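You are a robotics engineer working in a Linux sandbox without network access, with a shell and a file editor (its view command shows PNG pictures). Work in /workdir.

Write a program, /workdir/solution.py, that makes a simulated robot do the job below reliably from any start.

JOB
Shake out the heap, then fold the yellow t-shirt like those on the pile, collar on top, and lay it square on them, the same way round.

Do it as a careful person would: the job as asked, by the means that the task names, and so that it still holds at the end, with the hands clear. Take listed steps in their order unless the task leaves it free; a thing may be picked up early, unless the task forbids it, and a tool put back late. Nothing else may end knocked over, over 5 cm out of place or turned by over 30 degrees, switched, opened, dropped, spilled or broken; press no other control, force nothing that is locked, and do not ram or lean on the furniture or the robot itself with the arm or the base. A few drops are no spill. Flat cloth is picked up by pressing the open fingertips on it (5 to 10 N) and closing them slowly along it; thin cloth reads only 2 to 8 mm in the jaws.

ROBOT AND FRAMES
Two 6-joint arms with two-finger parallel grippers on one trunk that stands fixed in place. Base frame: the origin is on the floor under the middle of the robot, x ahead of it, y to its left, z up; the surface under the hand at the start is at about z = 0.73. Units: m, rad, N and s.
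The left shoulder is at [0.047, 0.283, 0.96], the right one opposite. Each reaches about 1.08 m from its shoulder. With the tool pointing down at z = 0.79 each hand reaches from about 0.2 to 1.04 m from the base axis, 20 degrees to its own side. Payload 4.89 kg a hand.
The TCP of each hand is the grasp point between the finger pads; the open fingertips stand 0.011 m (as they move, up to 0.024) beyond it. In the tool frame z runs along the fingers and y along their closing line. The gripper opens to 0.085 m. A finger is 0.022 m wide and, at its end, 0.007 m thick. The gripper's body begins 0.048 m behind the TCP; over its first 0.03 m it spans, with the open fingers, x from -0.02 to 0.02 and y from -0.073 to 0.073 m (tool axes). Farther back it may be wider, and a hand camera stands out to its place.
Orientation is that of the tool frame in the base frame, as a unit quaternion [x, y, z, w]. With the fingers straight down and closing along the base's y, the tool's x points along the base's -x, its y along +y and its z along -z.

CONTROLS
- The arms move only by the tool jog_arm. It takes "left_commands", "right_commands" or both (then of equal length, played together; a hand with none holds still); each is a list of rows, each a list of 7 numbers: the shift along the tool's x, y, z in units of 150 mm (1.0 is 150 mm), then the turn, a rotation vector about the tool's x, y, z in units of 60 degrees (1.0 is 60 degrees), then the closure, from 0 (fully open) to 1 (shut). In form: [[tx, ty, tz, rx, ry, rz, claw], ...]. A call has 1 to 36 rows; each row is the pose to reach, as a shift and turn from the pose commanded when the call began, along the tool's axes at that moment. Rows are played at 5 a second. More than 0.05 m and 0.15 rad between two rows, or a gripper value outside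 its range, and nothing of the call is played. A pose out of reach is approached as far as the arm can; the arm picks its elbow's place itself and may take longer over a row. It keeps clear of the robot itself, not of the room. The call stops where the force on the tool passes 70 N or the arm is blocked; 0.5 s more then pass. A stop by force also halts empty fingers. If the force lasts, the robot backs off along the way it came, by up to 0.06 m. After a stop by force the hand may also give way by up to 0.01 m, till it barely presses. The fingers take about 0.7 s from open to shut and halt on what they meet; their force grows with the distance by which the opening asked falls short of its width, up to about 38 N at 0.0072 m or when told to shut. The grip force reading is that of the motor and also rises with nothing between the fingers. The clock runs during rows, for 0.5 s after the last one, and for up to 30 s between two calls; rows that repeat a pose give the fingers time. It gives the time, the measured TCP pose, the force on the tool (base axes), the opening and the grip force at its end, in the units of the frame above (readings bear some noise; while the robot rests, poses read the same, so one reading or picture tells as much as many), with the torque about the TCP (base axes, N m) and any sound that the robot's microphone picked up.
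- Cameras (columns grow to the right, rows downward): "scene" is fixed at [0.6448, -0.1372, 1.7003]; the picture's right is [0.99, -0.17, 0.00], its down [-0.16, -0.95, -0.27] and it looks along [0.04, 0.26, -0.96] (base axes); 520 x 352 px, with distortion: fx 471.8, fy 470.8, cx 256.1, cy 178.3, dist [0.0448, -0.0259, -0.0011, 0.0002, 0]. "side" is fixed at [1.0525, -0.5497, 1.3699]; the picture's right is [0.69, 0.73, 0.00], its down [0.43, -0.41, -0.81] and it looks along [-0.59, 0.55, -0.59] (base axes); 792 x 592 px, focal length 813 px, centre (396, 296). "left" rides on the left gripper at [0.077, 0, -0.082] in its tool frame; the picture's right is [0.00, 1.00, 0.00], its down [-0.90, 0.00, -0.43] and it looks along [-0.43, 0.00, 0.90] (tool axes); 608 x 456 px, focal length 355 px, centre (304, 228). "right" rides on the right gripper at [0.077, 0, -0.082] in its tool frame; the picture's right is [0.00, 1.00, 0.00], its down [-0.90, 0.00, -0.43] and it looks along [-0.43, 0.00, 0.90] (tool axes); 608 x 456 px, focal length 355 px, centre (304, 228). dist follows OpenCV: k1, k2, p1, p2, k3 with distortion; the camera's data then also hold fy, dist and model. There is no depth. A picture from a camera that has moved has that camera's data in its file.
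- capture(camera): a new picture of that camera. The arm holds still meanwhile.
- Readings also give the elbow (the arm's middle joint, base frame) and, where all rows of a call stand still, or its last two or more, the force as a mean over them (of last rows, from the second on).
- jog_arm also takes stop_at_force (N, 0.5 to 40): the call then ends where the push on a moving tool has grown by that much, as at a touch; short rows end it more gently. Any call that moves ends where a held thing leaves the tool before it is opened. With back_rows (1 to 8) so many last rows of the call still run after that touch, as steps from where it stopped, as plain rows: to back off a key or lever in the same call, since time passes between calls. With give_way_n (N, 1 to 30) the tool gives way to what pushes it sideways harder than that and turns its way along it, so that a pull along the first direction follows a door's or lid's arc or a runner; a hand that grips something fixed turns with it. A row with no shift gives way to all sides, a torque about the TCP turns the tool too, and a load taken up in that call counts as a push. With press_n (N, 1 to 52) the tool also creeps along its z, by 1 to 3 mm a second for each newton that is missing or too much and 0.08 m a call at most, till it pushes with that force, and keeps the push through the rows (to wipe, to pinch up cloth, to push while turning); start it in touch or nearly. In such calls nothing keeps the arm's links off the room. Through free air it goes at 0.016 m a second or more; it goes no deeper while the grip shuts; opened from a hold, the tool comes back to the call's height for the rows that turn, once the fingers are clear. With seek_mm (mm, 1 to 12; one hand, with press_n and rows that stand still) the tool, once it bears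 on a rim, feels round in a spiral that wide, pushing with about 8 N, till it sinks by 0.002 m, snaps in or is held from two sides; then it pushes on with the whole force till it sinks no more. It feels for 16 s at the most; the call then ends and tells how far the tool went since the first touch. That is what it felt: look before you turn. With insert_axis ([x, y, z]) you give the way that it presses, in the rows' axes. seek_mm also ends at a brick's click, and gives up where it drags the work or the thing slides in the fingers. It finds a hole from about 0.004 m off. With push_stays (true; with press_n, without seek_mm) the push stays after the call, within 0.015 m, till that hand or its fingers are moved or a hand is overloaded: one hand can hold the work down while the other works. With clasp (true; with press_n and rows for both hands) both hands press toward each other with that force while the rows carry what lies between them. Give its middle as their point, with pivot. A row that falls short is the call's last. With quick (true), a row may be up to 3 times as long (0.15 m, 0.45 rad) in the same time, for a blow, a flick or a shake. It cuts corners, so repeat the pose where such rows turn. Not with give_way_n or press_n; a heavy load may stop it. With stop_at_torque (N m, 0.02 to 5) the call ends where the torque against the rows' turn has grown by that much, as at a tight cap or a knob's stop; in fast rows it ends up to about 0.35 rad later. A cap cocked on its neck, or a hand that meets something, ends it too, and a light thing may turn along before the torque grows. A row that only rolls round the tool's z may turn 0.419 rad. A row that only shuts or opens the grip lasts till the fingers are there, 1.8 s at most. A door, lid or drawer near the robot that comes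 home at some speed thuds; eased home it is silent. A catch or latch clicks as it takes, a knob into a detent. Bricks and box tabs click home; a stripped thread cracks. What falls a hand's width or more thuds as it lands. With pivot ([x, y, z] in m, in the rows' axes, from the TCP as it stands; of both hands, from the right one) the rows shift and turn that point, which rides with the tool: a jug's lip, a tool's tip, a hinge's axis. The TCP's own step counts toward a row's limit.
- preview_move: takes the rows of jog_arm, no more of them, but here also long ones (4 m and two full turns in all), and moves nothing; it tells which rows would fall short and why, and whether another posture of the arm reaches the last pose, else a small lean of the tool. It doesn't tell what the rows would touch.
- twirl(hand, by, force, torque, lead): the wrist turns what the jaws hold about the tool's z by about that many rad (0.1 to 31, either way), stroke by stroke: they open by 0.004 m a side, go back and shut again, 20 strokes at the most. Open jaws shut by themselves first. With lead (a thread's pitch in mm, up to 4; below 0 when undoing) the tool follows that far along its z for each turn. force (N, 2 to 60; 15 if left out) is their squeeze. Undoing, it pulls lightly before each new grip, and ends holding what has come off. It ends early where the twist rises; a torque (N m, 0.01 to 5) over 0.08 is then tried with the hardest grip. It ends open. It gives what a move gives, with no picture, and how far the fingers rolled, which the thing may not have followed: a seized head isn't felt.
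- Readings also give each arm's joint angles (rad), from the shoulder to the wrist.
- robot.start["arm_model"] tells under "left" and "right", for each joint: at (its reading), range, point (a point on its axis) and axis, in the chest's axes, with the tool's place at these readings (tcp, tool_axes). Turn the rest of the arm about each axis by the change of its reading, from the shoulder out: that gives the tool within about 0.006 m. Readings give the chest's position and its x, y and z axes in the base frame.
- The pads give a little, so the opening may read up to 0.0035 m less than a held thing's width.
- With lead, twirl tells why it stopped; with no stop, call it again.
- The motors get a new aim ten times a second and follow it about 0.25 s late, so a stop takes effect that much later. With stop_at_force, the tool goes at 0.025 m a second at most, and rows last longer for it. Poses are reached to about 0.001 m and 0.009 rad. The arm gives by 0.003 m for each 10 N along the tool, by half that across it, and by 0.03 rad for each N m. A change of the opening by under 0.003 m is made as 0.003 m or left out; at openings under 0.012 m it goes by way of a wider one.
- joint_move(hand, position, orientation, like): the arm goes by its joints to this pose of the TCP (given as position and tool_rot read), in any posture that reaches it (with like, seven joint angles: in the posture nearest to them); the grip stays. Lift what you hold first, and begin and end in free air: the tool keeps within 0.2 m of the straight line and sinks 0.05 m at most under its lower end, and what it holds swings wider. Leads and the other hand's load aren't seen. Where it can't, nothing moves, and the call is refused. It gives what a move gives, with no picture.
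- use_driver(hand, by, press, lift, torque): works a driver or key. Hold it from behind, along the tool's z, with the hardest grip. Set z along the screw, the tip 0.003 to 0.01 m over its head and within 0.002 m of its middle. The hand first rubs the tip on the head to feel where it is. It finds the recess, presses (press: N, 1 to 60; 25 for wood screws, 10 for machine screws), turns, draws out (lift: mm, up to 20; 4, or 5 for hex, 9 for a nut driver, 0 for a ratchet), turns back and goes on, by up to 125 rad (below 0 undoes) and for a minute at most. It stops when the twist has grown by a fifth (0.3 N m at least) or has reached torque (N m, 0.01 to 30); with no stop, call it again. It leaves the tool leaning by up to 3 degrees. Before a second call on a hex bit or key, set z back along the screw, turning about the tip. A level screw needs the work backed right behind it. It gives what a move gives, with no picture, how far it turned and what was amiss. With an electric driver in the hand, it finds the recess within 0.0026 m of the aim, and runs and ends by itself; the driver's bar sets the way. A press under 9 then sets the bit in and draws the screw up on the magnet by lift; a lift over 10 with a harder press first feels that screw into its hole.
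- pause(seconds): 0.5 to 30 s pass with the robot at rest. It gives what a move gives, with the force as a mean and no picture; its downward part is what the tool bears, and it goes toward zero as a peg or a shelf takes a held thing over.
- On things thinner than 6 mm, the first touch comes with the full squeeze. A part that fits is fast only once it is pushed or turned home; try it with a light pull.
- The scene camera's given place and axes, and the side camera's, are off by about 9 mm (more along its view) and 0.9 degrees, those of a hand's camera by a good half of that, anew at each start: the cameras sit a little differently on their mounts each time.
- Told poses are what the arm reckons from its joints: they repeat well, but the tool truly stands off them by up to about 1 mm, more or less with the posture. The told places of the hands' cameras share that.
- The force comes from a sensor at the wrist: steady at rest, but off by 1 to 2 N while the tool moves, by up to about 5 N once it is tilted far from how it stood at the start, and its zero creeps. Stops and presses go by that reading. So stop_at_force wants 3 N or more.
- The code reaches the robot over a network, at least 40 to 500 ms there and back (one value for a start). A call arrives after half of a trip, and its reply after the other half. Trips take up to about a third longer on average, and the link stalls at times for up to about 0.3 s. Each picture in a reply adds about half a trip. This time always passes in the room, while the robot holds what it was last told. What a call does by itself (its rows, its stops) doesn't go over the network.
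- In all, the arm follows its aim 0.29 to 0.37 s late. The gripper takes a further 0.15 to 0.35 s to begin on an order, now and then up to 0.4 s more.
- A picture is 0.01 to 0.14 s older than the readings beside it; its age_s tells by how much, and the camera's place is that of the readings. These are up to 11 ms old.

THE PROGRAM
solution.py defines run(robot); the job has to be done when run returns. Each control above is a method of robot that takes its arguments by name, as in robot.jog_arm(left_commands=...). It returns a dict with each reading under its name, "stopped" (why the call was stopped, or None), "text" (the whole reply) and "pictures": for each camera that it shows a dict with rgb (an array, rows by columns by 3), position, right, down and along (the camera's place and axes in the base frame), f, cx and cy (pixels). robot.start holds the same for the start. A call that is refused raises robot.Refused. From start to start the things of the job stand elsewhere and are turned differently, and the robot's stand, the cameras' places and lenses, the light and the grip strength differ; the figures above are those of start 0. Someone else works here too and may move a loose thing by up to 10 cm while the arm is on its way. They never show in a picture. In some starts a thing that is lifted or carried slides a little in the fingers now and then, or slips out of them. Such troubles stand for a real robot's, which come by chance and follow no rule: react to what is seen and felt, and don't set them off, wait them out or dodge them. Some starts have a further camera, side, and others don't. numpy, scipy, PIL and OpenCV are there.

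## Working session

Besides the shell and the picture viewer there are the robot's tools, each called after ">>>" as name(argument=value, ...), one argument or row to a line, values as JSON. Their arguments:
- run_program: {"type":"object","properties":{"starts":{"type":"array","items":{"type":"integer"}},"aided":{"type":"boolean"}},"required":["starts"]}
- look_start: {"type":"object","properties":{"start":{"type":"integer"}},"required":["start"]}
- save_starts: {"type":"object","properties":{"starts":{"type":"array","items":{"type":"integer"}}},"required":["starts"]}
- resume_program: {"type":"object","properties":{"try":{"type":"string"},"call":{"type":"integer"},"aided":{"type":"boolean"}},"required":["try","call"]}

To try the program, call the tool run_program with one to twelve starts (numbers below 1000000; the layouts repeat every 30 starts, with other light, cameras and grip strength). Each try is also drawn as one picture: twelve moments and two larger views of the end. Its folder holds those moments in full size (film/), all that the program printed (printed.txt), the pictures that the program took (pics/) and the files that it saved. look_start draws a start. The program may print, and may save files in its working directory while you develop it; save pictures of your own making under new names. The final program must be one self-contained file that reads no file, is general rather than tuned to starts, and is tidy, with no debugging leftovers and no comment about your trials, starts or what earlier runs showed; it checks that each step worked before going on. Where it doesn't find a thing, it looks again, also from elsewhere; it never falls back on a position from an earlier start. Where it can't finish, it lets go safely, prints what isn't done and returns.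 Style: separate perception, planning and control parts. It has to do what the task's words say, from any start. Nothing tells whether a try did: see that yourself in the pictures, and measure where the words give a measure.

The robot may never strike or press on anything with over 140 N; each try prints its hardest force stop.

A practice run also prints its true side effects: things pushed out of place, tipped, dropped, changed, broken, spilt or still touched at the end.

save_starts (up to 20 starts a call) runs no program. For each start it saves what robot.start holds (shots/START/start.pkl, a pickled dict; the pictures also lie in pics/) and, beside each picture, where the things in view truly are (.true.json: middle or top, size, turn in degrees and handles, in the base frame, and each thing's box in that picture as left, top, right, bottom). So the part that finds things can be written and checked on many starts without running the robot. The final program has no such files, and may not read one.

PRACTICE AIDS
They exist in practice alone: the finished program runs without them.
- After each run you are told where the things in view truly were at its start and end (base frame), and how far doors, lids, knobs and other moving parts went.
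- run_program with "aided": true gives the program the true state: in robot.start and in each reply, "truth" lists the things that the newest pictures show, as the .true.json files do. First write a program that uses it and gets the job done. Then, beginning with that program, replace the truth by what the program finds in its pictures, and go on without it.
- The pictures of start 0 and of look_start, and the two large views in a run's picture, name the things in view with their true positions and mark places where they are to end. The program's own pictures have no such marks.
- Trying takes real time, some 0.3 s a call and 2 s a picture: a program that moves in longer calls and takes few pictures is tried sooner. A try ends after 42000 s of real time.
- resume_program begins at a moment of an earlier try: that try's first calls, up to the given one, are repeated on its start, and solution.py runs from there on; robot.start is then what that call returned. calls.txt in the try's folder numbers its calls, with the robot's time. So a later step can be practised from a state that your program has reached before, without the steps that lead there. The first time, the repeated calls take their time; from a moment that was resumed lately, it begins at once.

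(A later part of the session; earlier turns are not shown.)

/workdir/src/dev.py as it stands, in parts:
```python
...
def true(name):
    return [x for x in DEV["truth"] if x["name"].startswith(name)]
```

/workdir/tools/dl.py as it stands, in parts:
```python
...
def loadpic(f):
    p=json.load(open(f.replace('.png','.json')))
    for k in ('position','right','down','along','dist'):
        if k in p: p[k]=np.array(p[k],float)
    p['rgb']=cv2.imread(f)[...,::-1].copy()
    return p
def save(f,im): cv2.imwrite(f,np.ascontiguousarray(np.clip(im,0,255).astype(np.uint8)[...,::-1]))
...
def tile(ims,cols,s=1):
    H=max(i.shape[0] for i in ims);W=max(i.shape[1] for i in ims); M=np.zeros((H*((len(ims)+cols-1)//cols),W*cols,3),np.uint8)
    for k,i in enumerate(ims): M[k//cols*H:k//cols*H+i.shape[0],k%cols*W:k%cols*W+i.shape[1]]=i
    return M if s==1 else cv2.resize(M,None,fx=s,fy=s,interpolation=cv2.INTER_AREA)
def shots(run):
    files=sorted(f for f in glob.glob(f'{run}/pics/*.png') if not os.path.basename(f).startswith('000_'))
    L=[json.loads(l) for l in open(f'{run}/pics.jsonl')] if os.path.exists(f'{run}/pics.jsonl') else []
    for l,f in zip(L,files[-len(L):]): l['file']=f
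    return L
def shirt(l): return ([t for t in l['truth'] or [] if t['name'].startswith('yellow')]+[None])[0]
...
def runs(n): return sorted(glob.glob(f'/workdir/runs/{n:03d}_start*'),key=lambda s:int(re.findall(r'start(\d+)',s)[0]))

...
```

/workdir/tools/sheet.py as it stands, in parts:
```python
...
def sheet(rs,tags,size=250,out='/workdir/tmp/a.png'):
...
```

```bash
cd /workdir; cat src/c_arm.py; cat tools/dl.py tools/sheet.py tools/fake.py tools/synth.py tmp/t.py tools/build.sh
```

```text
# ---------------------------------------------------------------- planning: the arms' postures

UPPER_ARM, FOREARM = 0.425, 0.392
LINK_RADII = vec(0.06, 0.045, 0.042, 0.042, 0.043, 0.02, 0.016, 0.022)
ARM_GAP = 0.04


def skeleton(side, poses):
    """The links as line pieces (start, end), and how far the poses stay inside the arm's limits."""
    tcp, rot = frames(poses)
    x, y, z = rot[..., 0], rot[..., 1], rot[..., 2]
    up = vec(0, 0, 1)
    shoulder = vec(0.06, 0.42 * OUTWARD[side], 0.96)
    hand_joint = tcp - 0.242 * z
    offset = hand_joint - shoulder
    radius = np.maximum(length(offset[..., :2]), 0.135)
    swing = np.arctan2(offset[..., 1], offset[..., 0]) + OUTWARD[side] * np.arcsin(0.134 / radius)
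    ahead = np.stack([np.cos(swing), np.sin(swing), 0 * swing], -1)
    left = np.cross(up, ahead)
    inner = -OUTWARD[side] * left
    axis = np.cross(z, left)
    clear_of_singularity = length(axis)
    axis = unit(axis)
    wrist_outer = hand_joint - 0.1 * axis
    wrist = wrist_outer - 0.127 * inner
    out, rise = ((wrist - shoulder) * ahead).sum(-1), wrist[..., 2] - shoulder[2]
    span = np.maximum(np.hypot(out, rise), 1e-6)
    bend = np.clip((UPPER_ARM ** 2 + span ** 2 - FOREARM ** 2) / (2 * UPPER_ARM * span), -1, 1)
    lift = (np.arctan2(rise, out) + np.arccos(bend))[..., None]
    elbow = shoulder + UPPER_ARM * (np.cos(lift) * ahead + np.sin(lift) * up)
    links = [(elbow + 0.16 * inner, elbow), (elbow, wrist), (wrist - 0.02 * inner, wrist_outer),
             (wrist_outer - 0.02 * axis, hand_joint), (hand_joint - 0.025 * z, tcp - 0.085 * z),
             (tcp - 0.075 * z - 0.055 * y, tcp - 0.075 * z + 0.055 * y),
             (tcp - 0.05 * z, tcp + 0.012 * z),
             (tcp - 0.1 * z + 0.04 * x, tcp - 0.095 * z + 0.08 * x)]
    starts, ends = (np.stack([link[i] for link in links], -2) for i in (0, 1))
    last_joint = np.arctan2((np.cross(-axis, x) * z).sum(-1), (-axis * x).sum(-1))
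    last_joint += 2 * math.pi * np.round((swing - poses[..., YAW] - last_joint) / (2 * math.pi))
    over_table = np.minimum(starts[..., 2], ends[..., 2]) - LINK_RADII - TABLE
    limits = [0.805 - span, span - 0.22, radius - 0.2, 0.2 * (2.95 - abs(last_joint)),
              0.2 * (clear_of_singularity - 0.35), np.delete(over_table, 6, -1).min(-1) - 0.004]
    return starts, ends, np.min(limits, 0)


def arm_gap(left, right):
    """The least distance between the two arms' links, less the gap that they are to keep."""
    a, b = left[0][..., :, None, :], right[0][..., None, :, :]
    da, db, r = left[1][..., :, None, :] - a, right[1][..., None, :, :] - b, a - b
    aa, bb, ab = (da * da).sum(-1), (db * db).sum(-1), (da * db).sum(-1)
    ar, br = (da * r).sum(-1), (db * r).sum(-1)
    s = np.clip((ab * br - ar * bb) / np.maximum(aa * bb - ab * ab, 1e-12), 0, 1)
    t = np.clip((ab * s + br) / bb, 0, 1)
    s = np.clip((ab * t - ar) / aa, 0, 1)
    gaps = length(r + s[..., None] * da - t[..., None] * db) - LINK_RADII[:, None] - LINK_RADII
    return gaps.min((-1, -2)) - ARM_GAP


def leeway(ways):
    """By how much (m) both arms keep inside their limits and clear of each other along these ways."""
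    fine = subdivide(ways, 0.05, 0.2)
    left, right = (skeleton(side, fine[side][1:]) for side in SIDES)
    return min(left[2].min(), right[2].min(), arm_gap(left, right).min())


def parked(side, y=0.0):
    """A waiting pose out of the way of work that goes on round this y."""
    out = OUTWARD[side]
    return pose((0.5, out * max(0.3, out * y + 0.5)), 0.28, -out * 0.6, 0.1, gap=0.05)


def plan_travel(now, goals):
    """Ways for both empty hands to their goals: together or, where they would meet, in turn."""
    goals = {**now, **goals}
    rest = {side: parked(side, (now[side][Y] + goals[side][Y]) / 2) for side in SIDES}
    middles = [[]] + [[{**now, side: goals[side]}] for side in SIDES]
    for side, other in (SIDES, SIDES[::-1]):
        middles.append([{side: rest[side], other: goals[other]}])
        middles.append([{**now, side: rest[side]}, {side: rest[side], other: goals[other]}])
    middles.append([rest])
    options = []
    for middle in middles:
        ways = {side: np.array([stop[side] for stop in [now, *middle, goals]]) for side in SIDES}
        options.append((leeway(ways), ways))
        at_ends = min(leeway({s: w[[i, i]] for s, w in ways.items()}) for i in (0, -1))
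        if options[-1][0] >= min(0.0, at_ends - 0.003):
            break
    margin, ways = max(options, key=lambda option: option[0])
    if margin < -0.025:
        raise Trouble("the arms have no clear way")
    return {side: way[1:] for side, way in ways.items()}


PITCHES = np.arange(-0.9, 0.91, 0.15)


def posture_options(side, way):
    """The way with the hand facing either way round, at every pitch; and each pose's price."""
    for half_turns in (-2, -1, 0, 1, 2):
        sign = -1.0 if half_turns % 2 else 1.0
        poses = np.repeat(way[:, None], len(PITCHES), 1)
        poses[..., YAW] += half_turns * math.pi
        poses[..., ROLL] *= sign
        poses[..., PITCH] = PITCHES
        links = skeleton(side, poses)
        if abs(poses[..., YAW]).max() < 4.5 and links[2].max(1).min() > -0.06:
            yield poses, links, (PITCHES - sign * way[:, PITCH, None]) ** 2 + shortfall_price(links[2])


def shortfall_price(margin):
    return 8 * np.maximum(0.02 - margin, 0) + 200 * np.maximum(-margin, 0)


def cheapest_chain(prices, steps):
    """The cheapest sequence of states, given each one's price and the price of changing."""
    total, links = prices[0], []
    for price in prices[1:]:
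        arriving = total[:, None] + steps
        links.append(arriving.argmin(0))
        total = arriving.min(0) + price
    chain = [int(total.argmin())]
    for link in reversed(links):
        chain.append(int(link[chain[-1]]))
    return total.min(), np.array(chain[::-1])


def plan_postures(ways, now):
    """Chooses how each hand faces and pitches along its way; gives the price and the ways."""
    ways = subdivide(ways, 0.08, 0.3)
    count = np.arange(len(next(iter(ways.values()))))
    change = 12 * (PITCHES[:, None] - PITCHES) ** 2
    best = (math.inf, None)
    for options in itertools.product(*(list(posture_options(s, w)) for s, w in ways.items())):
        if len(options) == 1:
            price, chain = cheapest_chain(options[0][2], change)
            chains = [chain]
        else:
            (_, first, first_price), (_, second, second_price) = options
            gaps = arm_gap([part[:, :, None] for part in first], [part[:, None] for part in second])
            prices = first_price[:, :, None] + second_price[:, None] + shortfall_price(gaps)
            steps = change[:, None, :, None] + change[None, :, None, :]
            price, chain = cheapest_chain(prices.reshape(len(count), -1), steps.reshape(prices[0].size, -1))
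            chains = divmod(chain, len(PITCHES))
        chosen = {side: option[0][count, chain] for side, option, chain in zip(ways, options, chains)}
        price += sum(0.1 * abs(way[0, YAW] - now[side][YAW]) for side, way in chosen.items())
        if price < best[0]:
            best = (price, chosen)
    return best



def smooth_pitch(way):
    """Spreads the changes of pitch over the way, so that none falls on a row that only grips."""
    gone = np.concatenate([[0], np.cumsum(length(np.diff(way[:, :YAW], axis=0)))])
    weights = np.exp(-((gone[:, None] - gone) / 0.04) ** 2)
    way[:, PITCH] = weights @ way[:, PITCH] / weights.sum(1)
    return way


def plan_hands(ways, now, sides=SIDES):
    """Shares one or two ways out among the hands; gives the price and a way for each hand used."""
    ways = [np.array(way) for way in ways]
    for way in ways:
        way[:, YAW] = np.unwrap(way[:, YAW])
    price, plan = min((plan_postures(dict(zip(order, ways)), now) for order in itertools.permutations(sides, len(ways))),
                      key=lambda option: option[0])
    if plan is None:
        raise Trouble("the cloth is out of reach")
    return price, {side: smooth_pitch(way) for side, way in plan.items()}


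def camera_pose(xy, distance, yaw, pitch, up=0.26, aside=0.0):
    """The pose in which a hand's camera has xy this far off, and so far up and right in its picture."""
    aimed = pose((0, 0), 0, yaw, pitch)
    tcp, rot = frames(aimed)
    sight = rot @ unit(vec(-0.43, 0, 0.9) + up * vec(0.9, 0, 0.43) + vec(0, aside, 0))
    aimed[:YAW] = vec(*xy, TABLE) - distance * sight - tcp - rot @ vec(0.077, 0, -0.082)
    return aimed


def plan_look(xy, distance, yaws=(0.0,), pitch=-0.15, up=0.26, aside=0.0):
    """The right hand's pose to look at xy, leaning no more than its reach demands."""
    options = np.array([camera_pose(xy, distance, yaw, pitch + lean, up, aside)
                        for lean in np.arange(0, 0.9, 0.05) for yaw in yaws])
    return options[np.minimum(skeleton("right", options)[2], 0.01).argmax()]

import sys, json, glob, pickle, os, re
sys.path.insert(0,'/workdir/tools')
for m in sorted(glob.glob('/workdir/src/[a-e]*_*.py')): exec(open(m).read())
def log(*a): pass
def loadpic(f):
    p=json.load(open(f.replace('.png','.json')))
    for k in ('position','right','down','along','dist'):
        if k in p: p[k]=np.array(p[k],float)
    p['rgb']=cv2.imread(f)[...,::-1].copy()
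    return p
def save(f,im): cv2.imwrite(f,np.ascontiguousarray(np.clip(im,0,255).astype(np.uint8)[...,::-1]))
def label(im,t,y=14):
    im=np.ascontiguousarray(np.clip(im,0,255).astype(np.uint8)); cv2.putText(im,t,(3,y),0,0.45,(255,0,0),1); return im
def tile(ims,cols,s=1):
    H=max(i.shape[0] for i in ims);W=max(i.shape[1] for i in ims); M=np.zeros((H*((len(ims)+cols-1)//cols),W*cols,3),np.uint8)
    for k,i in enumerate(ims): M[k//cols*H:k//cols*H+i.shape[0],k%cols*W:k%cols*W+i.shape[1]]=i
    return M if s==1 else cv2.resize(M,None,fx=s,fy=s,interpolation=cv2.INTER_AREA)
def shots(run):
    files=sorted(f for f in glob.glob(f'{run}/pics/*.png') if not os.path.basename(f).startswith('000_'))
    L=[json.loads(l) for l in open(f'{run}/pics.jsonl')] if os.path.exists(f'{run}/pics.jsonl') else []
    for l,f in zip(L,files[-len(L):]): l['file']=f
    return L
def shirt(l): return ([t for t in l['truth'] or [] if t['name'].startswith('yellow')]+[None])[0]
def up(im): return np.ascontiguousarray(np.clip(im,0,255).astype(np.uint8)[::-1,::-1])
def px(ch,xy):
    c=2*ch.middle-ch.cell_of(np.asarray(xy,float)[...,:2]); return np.round(c[...,::-1]).astype(int)
def dot(im,ch,xy,col=(255,0,0),r=2): cv2.circle(im,tuple(int(v) for v in px(ch,xy)),r,col,-1)
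def poly(im,ch,pts,col=(255,0,0),closed=True): cv2.polylines(im,[px(ch,pts).astype(np.int32)],closed,col,1)
def runs(n): return sorted(glob.glob(f'/workdir/runs/{n:03d}_start*'),key=lambda s:int(re.findall(r'start(\d+)',s)[0]))

def pic(l):
    p=loadpic(l['file'])
    if l.get('tcp'): p['tool']=(np.array(l['tcp']),Rotation.from_quat(l['rot']).as_matrix())
    return p
exec(open('/workdir/tools/dl.py').read())
def mount_of(r):
    for l in open(r+'/log.txt'):
        if l.startswith('pile ') or l.startswith('mount '): return np.array(json.loads(l[l.rindex('['):]))
    return np.zeros(6)
def cut(l,m,half,size,h=0.006):
    v=View(pic(l),m); c=v.ground(vec(304,135),h); b=common_blob([v],c,h,0.36)
    c=c if b is None else (b.rim.min(0)+b.rim.max(0))/2
    ch=Chart(c,half,2*half/size); return up(v.flat(v.rgb,ch,h))[:size,:size]
def sheet(rs,tags,size=250,out='/workdir/tmp/a.png'):
    ims=[]
    for r in rs:
        L=shots(r); m=mount_of(r)
        for t,half in tags:
            k=0
            if isinstance(t,tuple): t,k=t
            l=[x for x in L if x['tag']==t and x['cam']=='right']
            ims.append(label(cut(l[k],m,half,size,0.055 if t.startswith('T') else 0.006),r.split('start')[1]+' '+t) if len(l)>(k if k>=0 else -k-1) else np.zeros((size,size,3),np.uint8))
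    return ims
"""Kinematic stand-in for the robot, to catch crashes and reach problems before a slow run."""
import sys, pickle, json, glob, copy, numpy as np, math, os
from scipy.spatial.transform import Rotation as Rot
class Refused(Exception): pass
class Fake:
    Refused=Refused
    def __init__(s,i,truth=None,picture=None):
        s.start=pickle.load(open(f'/workdir/shots/{i}/start.pkl','rb'))
        th={}
        for f in glob.glob(f'/workdir/shots/{i}/pics/*.true.json'):
            for t in json.load(open(f))['things']: th[t['name']+str(t['centre'][2])]=t
        gun=[x for x in th.values() if 'tape' in x['name']][0]['centre']; s.x0,s.y0=gun[0]-.35,gun[1]-.3
        if not any(k.startswith('folded') for k in th): th['f']=dict(name='folded',centre=[s.x0+.25,s.y0-.8,.769],yaw=-90)
        s.start['truth']=list(th.values()); s.st=copy.copy(s.start); s.truth=truth; s.picture=picture; s.n=0
    def jog_arm(s,left_commands=None,right_commands=None,quick=False,**kw):
        st=copy.copy(s.st)
        if left_commands and right_commands: assert len(left_commands)==len(right_commands)
        for side,rows in (('left',left_commands),('right',right_commands)):
            if not rows: continue
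            assert 1<=len(rows)<=36
            p0=np.array(st[side+'_position']);R0=Rot.from_quat(st[side+'_tool_rot']).as_matrix();pp,RR=p0,R0
            for r in rows:
                p=p0+R0@np.array(r[:3])*0.15;R=R0@Rot.from_rotvec(np.array(r[3:6])*math.pi/3).as_matrix()
                k=3 if quick else 1
                if np.linalg.norm(p-pp)>0.05*k+1e-6 or Rot.from_matrix(RR.T@R).magnitude()>0.15*k+1e-6 or not 0<=r[6]<=1: raise Refused('step %.3f %.3f'%(np.linalg.norm(p-pp),Rot.from_matrix(RR.T@R).magnitude()))
                pp,RR=p,R
            st[side+'_position']=pp.tolist();st[side+'_tool_rot']=Rot.from_matrix(RR).as_quat().tolist();st[side+'_opening']=max(0.004,0.085*(1-r[6]));n=len(rows)
        st['clock']+=n*0.2+0.7; st['text']=''; st['stopped']=None; s.st=st; s.n+=1
        return st
    def capture(s,camera):
        st=copy.copy(s.st); s.n+=1
        if s.truth: st['truth']=s.truth(s)
        if s.picture: st['pictures']={camera:s.picture(s,camera)}
        return st
"""Draws flat polygons for the fake robot, by the job's current tag."""
def draw(s,camera,polys,pilebox):
    tcp=np.array(s.st[camera+'_position']); rot=Rotation.from_quat(s.st[camera+'_tool_rot']).as_matrix()
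    p=dict(position=tcp+rot@vec(.077,0,-.082),right=rot@vec(0,1,0),down=rot@unit(vec(-.9,0,-.43)),along=rot@unit(vec(-.43,0,.9)),f=355,cx=304,cy=228,rgb=np.zeros((456,608,3),np.uint8))
    v=View(p); im=p['rgb']; im[:]=(110,100,90)
    def fill(pts,h,col): cv2.fillPoly(im,[np.clip(v.pixels(np.array(pts,float),h)*16,-1e6,1e6).astype(np.int32)],col,cv2.LINE_AA,4)
    fill([(s.x0,s.y0),(s.x0+.85,s.y0),(s.x0+.85,-1.3),(s.x0,-1.3)],0,(120,140,130))
    P=pilebox; fill(P.corners(),.045,(200,170,45)); fill([P.at(a,b) for a,b in((.01,.04),(.01,-.04),(-.04,-.04),(-.04,.04))],.045,(60,110,70))
    fill([P.at(a,b) for a,b in((.085,.04),(.085,-.04),(.088,-.04),(.088,.04))],.045,(160,135,35))
    for q in polys: fill(q,0.004,(200,170,45))
    return p
def scene(s,camera):
    tag=DEV['tag']; P=Box(vec(s.x0+.26,s.y0-.77),direction(0.3),(.214,.18))
    half=[(-.2,.16),(.04,.16),(.04,.2),(.10,.215),(.17,.15),(.2,.06)]; m=lambda h:[(u,-v) for u,v in h[::-1]]
    S=Box(vec(max(s.x0+.25,.62),min(s.y0-.04,.15)-.2),vec(0,-1),(.4,.32)); line=vec(max(s.x0+.08,.42),min(s.y0-.27,.05))
    if tag in('survey','heap'): q=vec(s.x0+.38,s.y0-.16)+np.array([(-.04,.12),(.07,.07),(.09,-.07),(.0,-.125),(-.08,0)])
    elif tag=='S1': q=line+np.array([(0,.21),(.07,.16),(.26,.16),(.26,-.16),(.07,-.16),(0,-.21)])
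    else:
        st=[(-.2,.09),(.19,.09),(.2,.06)]
        h={'S2':half+m(half),'F1':half+m(st),'F2':st+m(st),'X':[(u+(-.12 if VAR['cross']>0 else .09),v) for u,v in((-.107,.09),(.107,.09),(.107,-.09),(-.107,-.09))],'T':[]}[tag]
        q=[S.at(*p) for p in h]
    return draw(s,camera,[q] if len(q) else [],P)
import sys,os; sys.path.insert(0,'/workdir/tools'); from fake import *
os.chdir('/workdir/tmp'); exec(open('/workdir/solution.py').read()); exec(open('/workdir/tools/synth.py').read())
for i in VARS:
    open('log.txt','w'); VAR=VARS[i]
    f=Fake(i,picture=lambda s,c:scene(s,'right'))
    t0=time.time(); run(f); print(i,round(f.st['clock']),'%.0fs'%(time.time()-t0),[l.split()[1] for l in open('log.txt') if l.startswith('price')])
cd /workdir; cat src/a_geom.py src/dev.py src/b_see.py src/b_see2.py src/c_arm.py src/d_plan.py src/e_control.py "$@" > solution.py
```

View /workdir/start0/pics/000_side.png

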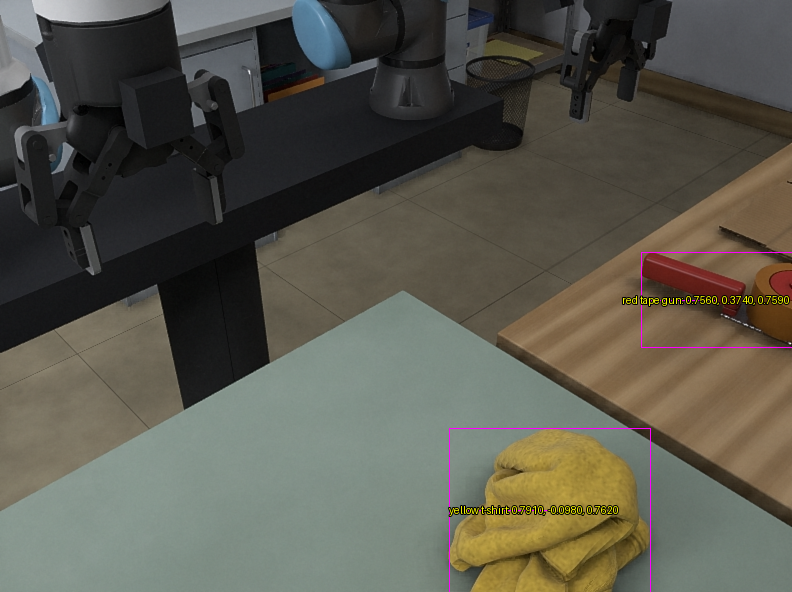

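```bash
cd /workdir; cat > tmp/v.py <<'E'
exec(open('/workdir/tools/sheet.py').read())
rs=[r for r in runs(10) if int(r.split('start')[1]) in (13,15,20,25,27,28)]
ims=sheet(rs,[('S2',0.26),('F2',0.24),('X',0.16),('T',0.16)],330)
save('/workdir/tmp/a.png',tile(ims,4))
E
python3 tmp/v.py; cat runs/010_start27/log.txt | cut -c1-260 | tail -32
```

```text
price 0.3282
#30 t=76.4 F1 13 rows 11s l[0.474, 0.067, 0.074, -1.568, -0.153, 0.0] f[-0.0, 0.0, 1.0] o0.0305 r[0.416, -0.212, 0.074, -1.569, 0.149, 0.001] f[0.0, 1.0, 1.0] o0.0305
#31 t=83.5 F1 6 rows 348s l[0.476, 0.066, 0.003, -1.566, -0.15, 0.006] f[1.0, -0.0, 10.0] o0.0035 r[0.417, -0.211, 0.002, -1.567, 0.146, 0.007] f[1.0, 1.0, 6.0] o0.0043
#32 t=88.0 F1 16 rows 290s l[0.584, 0.062, 0.091, -1.57, -0.148, -0.698] f[-1.0, 0.0, 2.0] o0.0224 r[0.645, -0.205, 0.093, -1.565, 0.153, -0.699] f[-0.0, -0.0, 1.0] o0.0219
#33 t=93.8 F1 25 rows 30s l[0.5, 0.384, 0.28, -0.602, 0.103, 0.0] f[-0.0, 0.0, 0.0] o0.0491 r[0.675, -0.078, 0.446, 1.572, -0.151, 0.002] f[-0.0, 0.0, 1.0] o0.0853
#34 PIC 11 right F1 {"own_corners": [[0.557, 0.074, 0.761], [0.773, 0.074, 0.732], [0.839, -0.208, 0.739], [0.639, -0.212, 0.745]], "neck": [0.628, -0.316, 0.732], "lies_open": 0.71, "top_z": 0.764}
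shirt [0.6228, -0.1147] -1.5572 [0.095, 0.095, 0.096, 0.097, 0.094]
price 0.1722
#35 t=97.4 F2 11 rows 14s l[0.765, 0.067, 0.073, -1.555, -0.149, -0.003] f[-0.0, 0.0, 0.0] o0.0305 r[0.829, -0.203, 0.074, 1.585, -0.147, -0.002] f[0.0, 0.0, 1.0] o0.0305
#36 t=104.2 F2 6 rows 457s l[0.765, 0.067, 0.003, -1.555, -0.149, -0.003] f[-2.0, -0.0, 9.0] o0.0035 r[0.829, -0.202, 0.003, 1.586, -0.146, -0.0] f[-1.0, 1.0, 6.0] o0.0043
#37 t=108.5 F2 16 rows 247s l[0.665, 0.06, 0.091, -1.552, -0.142, 0.7] f[2.0, 0.0, -1.0] o0.0224 r[0.609, -0.2, 0.094, 1.584, -0.146, -0.702] f[0.0, 2.0, -0.0] o0.0219
#38 t=112.8 F2 14 rows 12s l[0.5, 0.386, 0.28, -0.604, 0.105, 0.006] f[0.0, 0.0, -0.0] o0.0513 r[0.666, -0.115, 0.368, 0.002, -0.152, -0.002] f[-1.0, 0.0, 1.0] o0.0853
#39 PIC 12 right F2 {"own_corners": [[0.583, 0.092, 0.754], [0.687, 0.073, 0.758], [0.63, -0.21, 0.759], [0.638, -0.211, 0.738]], "neck": [0.628, -0.315, 0.732], "lies_open": 0.53, "top_z": 0.775}
strip [0.6269, -0.1074] -1.5872 0.4156 0.195 0.9397
price 3.2805
#40 t=117.7 X 16 rows 16s l[0.545, -0.276, 0.075, -0.016, 0.303, 0.002] f[1.0, 0.0, -0.0] o0.0340 r[0.704, -0.281, 0.075, -0.012, -0.148, -0.001] f[-0.0, 1.0, 0.0] o0.0348
#41 t=124.6 X 6 rows 313s r[0.705, -0.28, 0.004, -0.018, -0.142, 0.001] f[0.0, 2.0, 10.0] o0.0065 l[0.546, -0.276, 0.005, -0.012, 0.307, 0.002] f[-0.0, 2.0, 9.0] o0.0027
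#42 t=129.9 X 20 rows 217s r[0.718, 0.072, 0.099, -0.017, 0.299, -0.699] f[1.0, 1.0, 2.0] o0.0224 l[0.542, 0.074, 0.099, -0.016, 0.45, -0.698] f[0.0, 1.0, -2.0] o0.0216
#43 t=132.8 X 11 rows 57s l[0.499, 0.512, 0.28, -0.604, 0.105, -0.001] f[0.0, -1.0, -0.0] o0.0505 r[0.673, 0.012, 0.329, 0.002, -0.146, -0.004] f[0.0, 1.0, 0.0] o0.0853
#44 PIC 13 right X {"own_corners": [[0.581, 0.086, 0.749], [0.684, 0.07, 0.75], [0.643, 0.006, 0.739], [0.595, 0.01, 0.743]], "neck": [0.635, 0.097, 0.735], "lies_open": 0.28, "top_z": 0.774}
packet [0.6287, -0.0005] 1.5569 0.208 0.2029 0.9043
price 0.0014
#45 t=135.1 T 7 rows 7s l[0.5, 0.513, 0.28, -0.602, 0.103, 0.0] f[-1.0, 0.0, -0.0] o0.0505 r[0.628, -0.092, 0.074, -0.016, 0.004, 0.002] f[1.0, 0.0, 1.0] o0.0551
#46 t=139.7 T 6 rows 142s r[0.63, -0.091, 0.006, -0.012, 0.01, 0.01] f[-1.0, 2.0, 18.0] o0.0051
#47 t=142.0 T 8 rows 78s r[0.629, 0.058, 0.268, -0.012, 0.002, 0.004] f[-1.0, 0.0, -0.0] o0.0049
#48 PIC 14 side T {"own_corners": [[0.592, 0.006, 0.784], [0.643, -0.02, 0.809], [0.655, 0.053, 0.874], [0.584, 0.059, 0.866]], "neck": [0.658, 0.101, 0.824], "lies_open": 0.13, "top_z": 1.021}
#49 t=150.0 T 36 rows 207s r[0.556, -0.735, 0.153, -1.16, 0.002, 0.502] f[0.0, 2.0, 0.0] o0.0049
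#50 t=153.9 T 11 rows 100s r[0.45, -0.781, 0.135, -1.16, -0.001, 0.748] f[1.0, 2.0, -1.0] o0.0292
#51 t=157.0 T 11 rows 6s l[0.501, 0.3, 0.279, -0.602, 0.102, 0.002] f[0.0, 0.0, -0.0] o0.0505 r[0.606, -0.732, 0.368, -0.002, -0.15, 0.004] f[-0.0, -0.0, 0.0] o0.0853
#52 PIC 15 right T {"own_corners": [[0.612, -0.656, 0.781], [0.604, -0.732, 0.781], [0.614, -0.757, 0.807], [0.598, -0.646, 0.788]], "neck": [0.652, -0.719, 0.823], "lies_open": 0.26, "top_z": 0.838}
#53 t=158.8 T 5 rows 4s l[0.5, 0.3, 0.28, -0.604, 0.103, 0.001] f[-0.0, 0.0, -0.0] o0.0505 r[0.433, -0.732, 0.265, 0.001, 0.454, -0.002] f[0.0, 1.0, 0.0] o0.0853
#54 PIC 16 right T {"own_corners": [[0.612, -0.656, 0.781], [0.604, -0.732, 0.781], [0.614, -0.757, 0.807], [0.598, -0.646, 0.788]], "neck": [0.652, -0.719, 0.823], "lies_open": 0.26, "top_z": 0.838}
```

View /workdir/tmp/a.png

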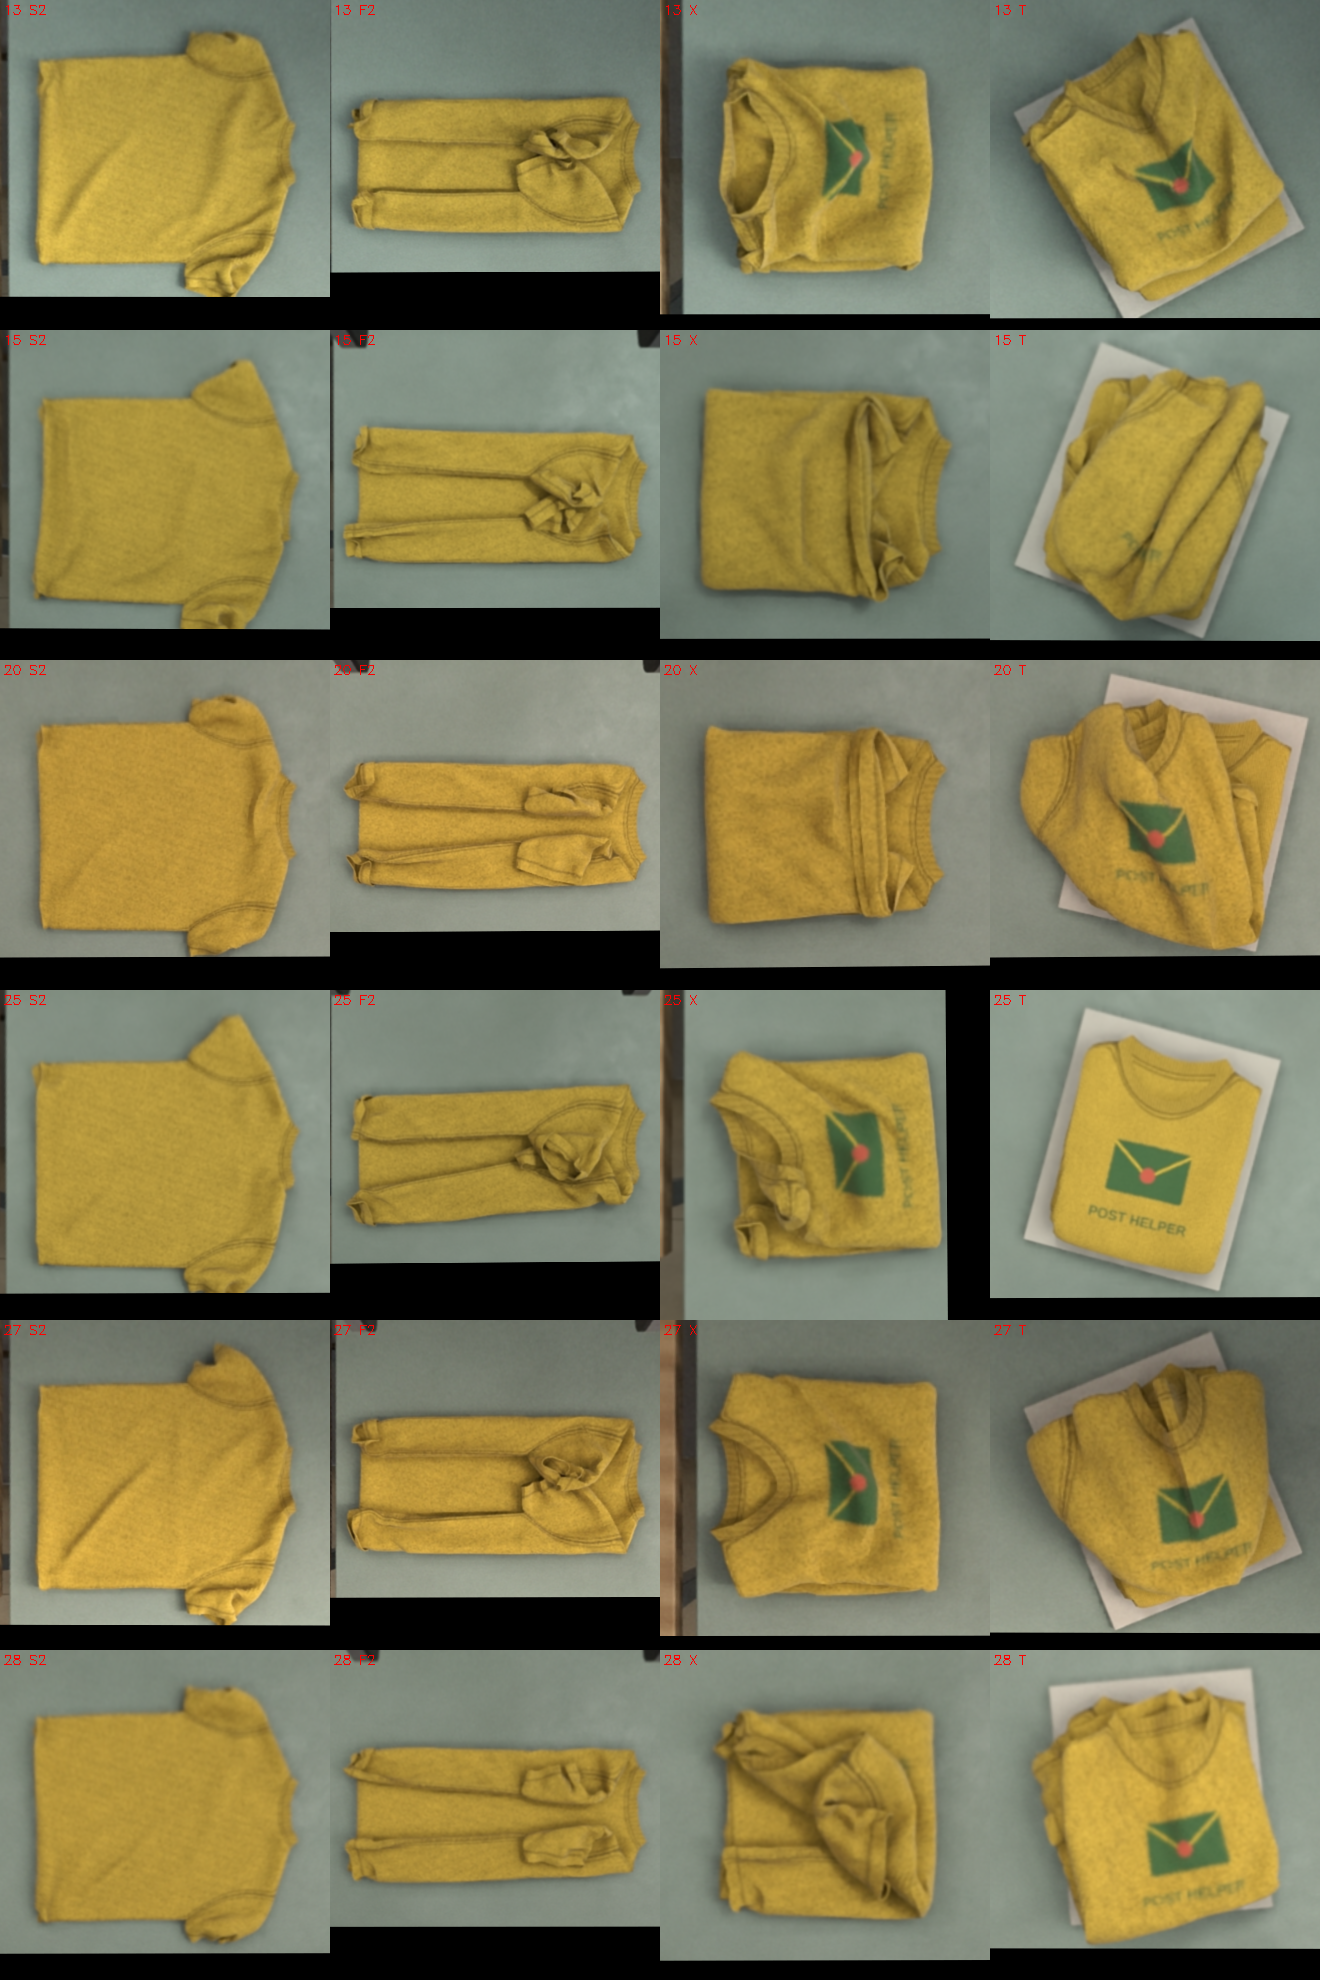

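```bash
cd /workdir; cp solution.py tmp/sol010.py; head -22 runs/010_start27/log.txt | cut -c1-60; head -5 runs/010_start27/calls.txt | cut -c1-200; ls runs | tail -14; cat > solution.py <<'E'
import time
def run(robot):
    print("clock", robot.start["clock"], time.strftime("%H:%M:%S"))
E
```

```text
variant {'cuff': 0.04, 'inset': 0.01, 'gap': 0.03, 'tilt': 0
#1 t=3.1 survey 11 rows 9s l[0.5, 0.6, 0.28, -0.6, 0.102, 0.
#2 PIC 1 right survey {"own_corners": [[0.567, -0.011, 0.731
#3 t=6.1 survey 10 rows 10s l[0.5, 0.6, 0.28, -0.598, 0.101,
#4 PIC 2 right survey {"own_corners": [[0.567, -0.011, 0.731
#5 t=8.7 survey 9 rows 9s l[0.5, 0.6, 0.28, -0.6, 0.1, 0.002
#6 PIC 3 right survey {"own_corners": [[0.567, -0.011, 0.731
#7 t=11.5 survey 9 rows 9s l[0.5, 0.6, 0.28, -0.598, 0.101, 
#8 PIC 4 right survey {"own_corners": [[0.567, -0.011, 0.731
#9 t=14.6 survey 11 rows 11s l[0.5, 0.6, 0.28, -0.598, 0.101
#10 PIC 5 right survey {"own_corners": [[0.567, -0.011, 0.73
seams [0.0579, 0.0222]
pile [0.5631, -0.732] 0.4096 0.215 0.1789 0.0414 0.1516 [0.0
#11 t=18.6 survey 15 rows 13s l[0.5, 0.6, 0.28, -0.598, 0.10
#12 PIC 6 right survey {"own_corners": [[0.567, -0.011, 0.73
#13 t=20.9 heap 7 rows 8s l[0.499, 0.462, 0.28, -0.598, 0.10
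#14 PIC 7 right heap {"own_corners": [[0.567, -0.011, 0.731]
#15 t=23.2 heap 3 rows 7s l[0.5, 0.462, 0.28, -0.598, 0.101,
#16 PIC 8 right heap {"own_corners": [[0.567, -0.011, 0.731]
table 0.295 0.135
price 1.3828
#17 t=27.3 S1 10 rows 12s l[0.615, 0.059, 0.17, -1.366, 0.30
1 3.1 s jog_arm
2 3.2 s capture
3 6.1 s jog_arm
4 6.2 s capture
5 8.7 s jog_arm
009_start7
009_start9
010_start13
010_start14
010_start15
010_start20
010_start23
010_start24
010_start25
010_start27
010_start28
010_start3
010_start7
010_start8
```

>>> resume_program(
  try="010_start27",
  call=12,
)

```text
start 27: the program ran to its end; ended at 19 s after 0 calls; force stops 0; side effects: none; picture: runs/011_start27/film.png
truly, at the start (base frame, m): yellow t-shirt middle [0.643, -0.034, 0.762], its own corners (two of the hem, then the upper outer ends) [[0.567, -0.011, 0.731], [0.638, -0.028, 0.731], [0.655, -0.144, 0.731], [0.618, 0.057, 0.731]], the middle of its top edge [0.714, -0.084, 0.735], 20% lying open; red tape gun middle [0.656, 0.424, 0.759], turned 10.0 degrees
truly, at the end (base frame, m): yellow t-shirt middle [0.643, -0.034, 0.762], its own corners (two of the hem, then the upper outer ends) [[0.567, -0.011, 0.731], [0.638, -0.028, 0.731], [0.655, -0.144, 0.731], [0.618, 0.057, 0.731]], the middle of its top edge [0.714, -0.084, 0.735], 20% lying open; red tape gun middle [0.656, 0.424, 0.759], turned 10.0 degrees
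clock 18.7 07:55:10
```

>>> resume_program(
  try="010_start13",
  call=12,
)

```text
start 13: the program ran to its end; ended at 18 s after 0 calls; force stops 0; side effects: none; picture: runs/012_start13/film.png
truly, at the start (base frame, m): yellow t-shirt middle [0.613, -0.012, 0.762], its own corners (two of the hem, then the upper outer ends) [[0.535, 0.0, 0.731], [0.607, -0.007, 0.731], [0.641, -0.119, 0.731], [0.575, 0.074, 0.731]], the middle of its top edge [0.69, -0.052, 0.735], 20% lying open; red tape gun middle [0.606, 0.474, 0.759], turned 10.0 degrees
truly, at the end (base frame, m): yellow t-shirt middle [0.613, -0.012, 0.762], its own corners (two of the hem, then the upper outer ends) [[0.535, 0.0, 0.731], [0.607, -0.007, 0.731], [0.641, -0.119, 0.731], [0.575, 0.074, 0.731]], the middle of its top edge [0.69, -0.052, 0.735], 20% lying open; red tape gun middle [0.606, 0.474, 0.759], turned 10.0 degrees
clock 18.0 07:56:57
```

```bash
cd /workdir; cat > tmp/v.py <<'E'
exec(open('/workdir/tools/sheet.py').read())
ims=[]
for s in (28,13):
    L=shots(f'/workdir/runs/010_start{s}')
    ims.append(loadpic(L[-1]['file'])['rgb'])
    print([ (l['tag'],(shirt(l) or {}).get('top_z')) for l in L[7:]])
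for s in (27,25):
    L=shots(f'/workdir/runs/010_start{s}')
    ims.append(loadpic([l for l in L if l['tag']=='F2'][0]['file'])['rgb'])
    print([ (l['tag'],(shirt(l) or {}).get('top_z')) for l in L[7:]])
save('/workdir/tmp/a.png',tile(ims,2))
E
python3 tmp/v.py; ls runs/010_start27/film runs/010_start27; python3 - <<'E'
import json,glob
for i in range(30):
    th={}
    for f in glob.glob(f'/workdir/shots/{i}/pics/*.true.json'):
        for t in json.load(open(f))['things']: th[t['name']+str(t['centre'][2])]=t
    gun=[x for x in th.values() if 'tape' in x['name']][0]['centre']
    sh=[x for x in th.values() if x['name'].startswith('yellow')][0]
    print(i,round(gun[0]-.35,3),round(gun[1]-.3,3),sh['centre'][:2],[(x['centre'],x.get('yaw')) for x in th.values() if x['name'].startswith('fold')], len(glob.glob(f'/workdir/shots/{i}/pics/*side.png')))
E
grep -h "^pile\|^table" runs/009*/log.txt runs/010*/log.txt | cut -c1-50 | paste - - | head -30
```

```text
[('heap', 0.841), ('S1', 0.775), ('S2', 0.766), ('F1', 0.766), ('F2', 0.765), ('X', 0.79), ('T', 0.823), ('T', 0.823), ('T', 0.823)]
[('heap', 0.841), ('S1', 0.773), ('S2', 0.763), ('F1', 0.767), ('F2', 0.778), ('X', 0.786), ('T', 0.822), ('T', 0.822), ('T', 0.822)]
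[('heap', 0.841), ('S1', 0.777), ('S2', 0.763), ('F1', 0.764), ('F2', 0.775), ('X', 0.774), ('T', 1.021), ('T', 0.838), ('T', 0.838)]
[('heap', 0.841), ('S1', 0.771), ('S2', 0.757), ('F1', 0.767), ('F2', 0.772), ('X', 0.793), ('T', 0.807), ('T', 0.788), ('T', 0.788)]
runs/010_start27:
calls.txt
film
film.png
log.txt
pics
pics.jsonl
printed.txt
solution.py

runs/010_start27/film:
00_0s.png
01_12s.png
02_27s.png
03_35s.png
04_50s.png
05_66s.png
06_83s.png
07_104s.png
08_125s.png
09_133s.png
10_150s.png
11_159s.png
0 0.406 0.074 [0.791, -0.098] [] 1
1 0.306 0.074 [0.728, -0.103] [] 1
2 0.456 -0.026 [0.856, -0.179] [] 1
3 0.406 0.174 [0.778, -0.007] [] 1
4 0.406 0.124 [0.733, -0.035] [([0.624, -0.648, 0.769], -71.0), ([0.628, -0.641, 0.748], -74.0)] 1
5 0.456 -0.026 [0.833, -0.199] [] 1
6 0.256 0.074 [0.691, -0.089] [([0.522, -0.766, 0.769], -115.0)] 1
7 0.356 0.374 [0.754, 0.187] [] 1
8 0.356 0.224 [0.763, 0.068] [] 1
9 0.306 0.074 [0.718, -0.11] [([0.478, -0.686, 0.769], -75.0)] 1
10 0.406 0.124 [0.787, -0.049] [([0.605, -0.593, 0.769], -70.0), ([0.608, -0.585, 0.748], -72.0)] 1
11 0.406 0.124 [0.768, -0.058] [] 1
12 0.306 0.074 [0.732, -0.088] [([0.535, -0.664, 0.769], -78.0), ([0.539, -0.657, 0.748], -81.0)] 1
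13 0.256 0.174 [0.613, -0.012] [] 1
14 0.206 0.224 [0.566, 0.056] [([0.488, -0.506, 0.769], -76.0), ([0.492, -0.499, 0.748], -79.0)] 1
15 0.356 0.174 [0.709, 0.008] [] 1
16 0.406 -0.076 [0.736, -0.216] [] 1
17 0.306 0.074 [0.677, -0.121] [([0.513, -0.644, 0.769], -86.0), ([0.518, -0.638, 0.748], -88.0)] 1
18 0.306 -0.076 [0.702, -0.226] [([0.594, -0.812, 0.769], -104.0), ([0.6, -0.807, 0.748], -106.0)] 1
19 0.256 0.074 [0.645, -0.088] [] 1
20 0.356 0.224 [0.786, 0.111] [] 1
21 0.256 0.074 [0.684, -0.11] [([0.527, -0.699, 0.769], -102.0), ([0.534, -0.694, 0.748], -105.0)] 1
22 0.256 0.074 [0.689, -0.05] [] 1
23 0.356 0.374 [0.759, 0.259] [([0.653, -0.401, 0.769], -92.0), ([0.659, -0.395, 0.748], -94.0)] 1
24 0.256 0.174 [0.6, -0.017] [] 1
25 0.406 0.174 [0.794, -0.018] [] 1
26 0.306 0.024 [0.611, -0.135] [] 1
27 0.306 0.124 [0.643, -0.034] [] 1
28 0.306 0.224 [0.708, 0.085] [] 1
29 0.306 0.124 [0.713, -0.05] [] 1
pile [0.5278, -0.5243] 0.5073 0.2143 0.1774 0.0427	table 0.3 0.185
pile [0.5786, -0.6062] -0.353 0.2147 0.1759 0.0425	table 0.345 0.185
pile [0.6594, -0.4639] -0.2074 0.2143 0.177 0.0423	table 0.35 0.23
pile [0.6494, -0.3992] -0.0455 0.2131 0.1759 0.042	table 0.34 0.375
pile [0.5297, -0.5672] 0.3224 0.2147 0.1781 0.0419	table 0.31 0.185
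pile [0.6169, -0.5606] -0.2443 0.2132 0.1761 0.042	table 0.395 0.18
pile [0.5631, -0.732] 0.4096 0.215 0.1789 0.0414 0	table 0.295 0.135
pile [0.4781, -0.6219] 0.1143 0.2139 0.1773 0.0425	table 0.3 0.23
pile [0.685, -0.6847] 0.2769 0.2126 0.1789 0.0424 	table 0.395 0.185
pile [0.631, -0.3604] -0.2584 0.215 0.1772 0.0428 	table 0.345 0.38
pile [0.6075, -0.5881] -0.3777 0.2154 0.1767 0.042	table 0.345 0.23
```

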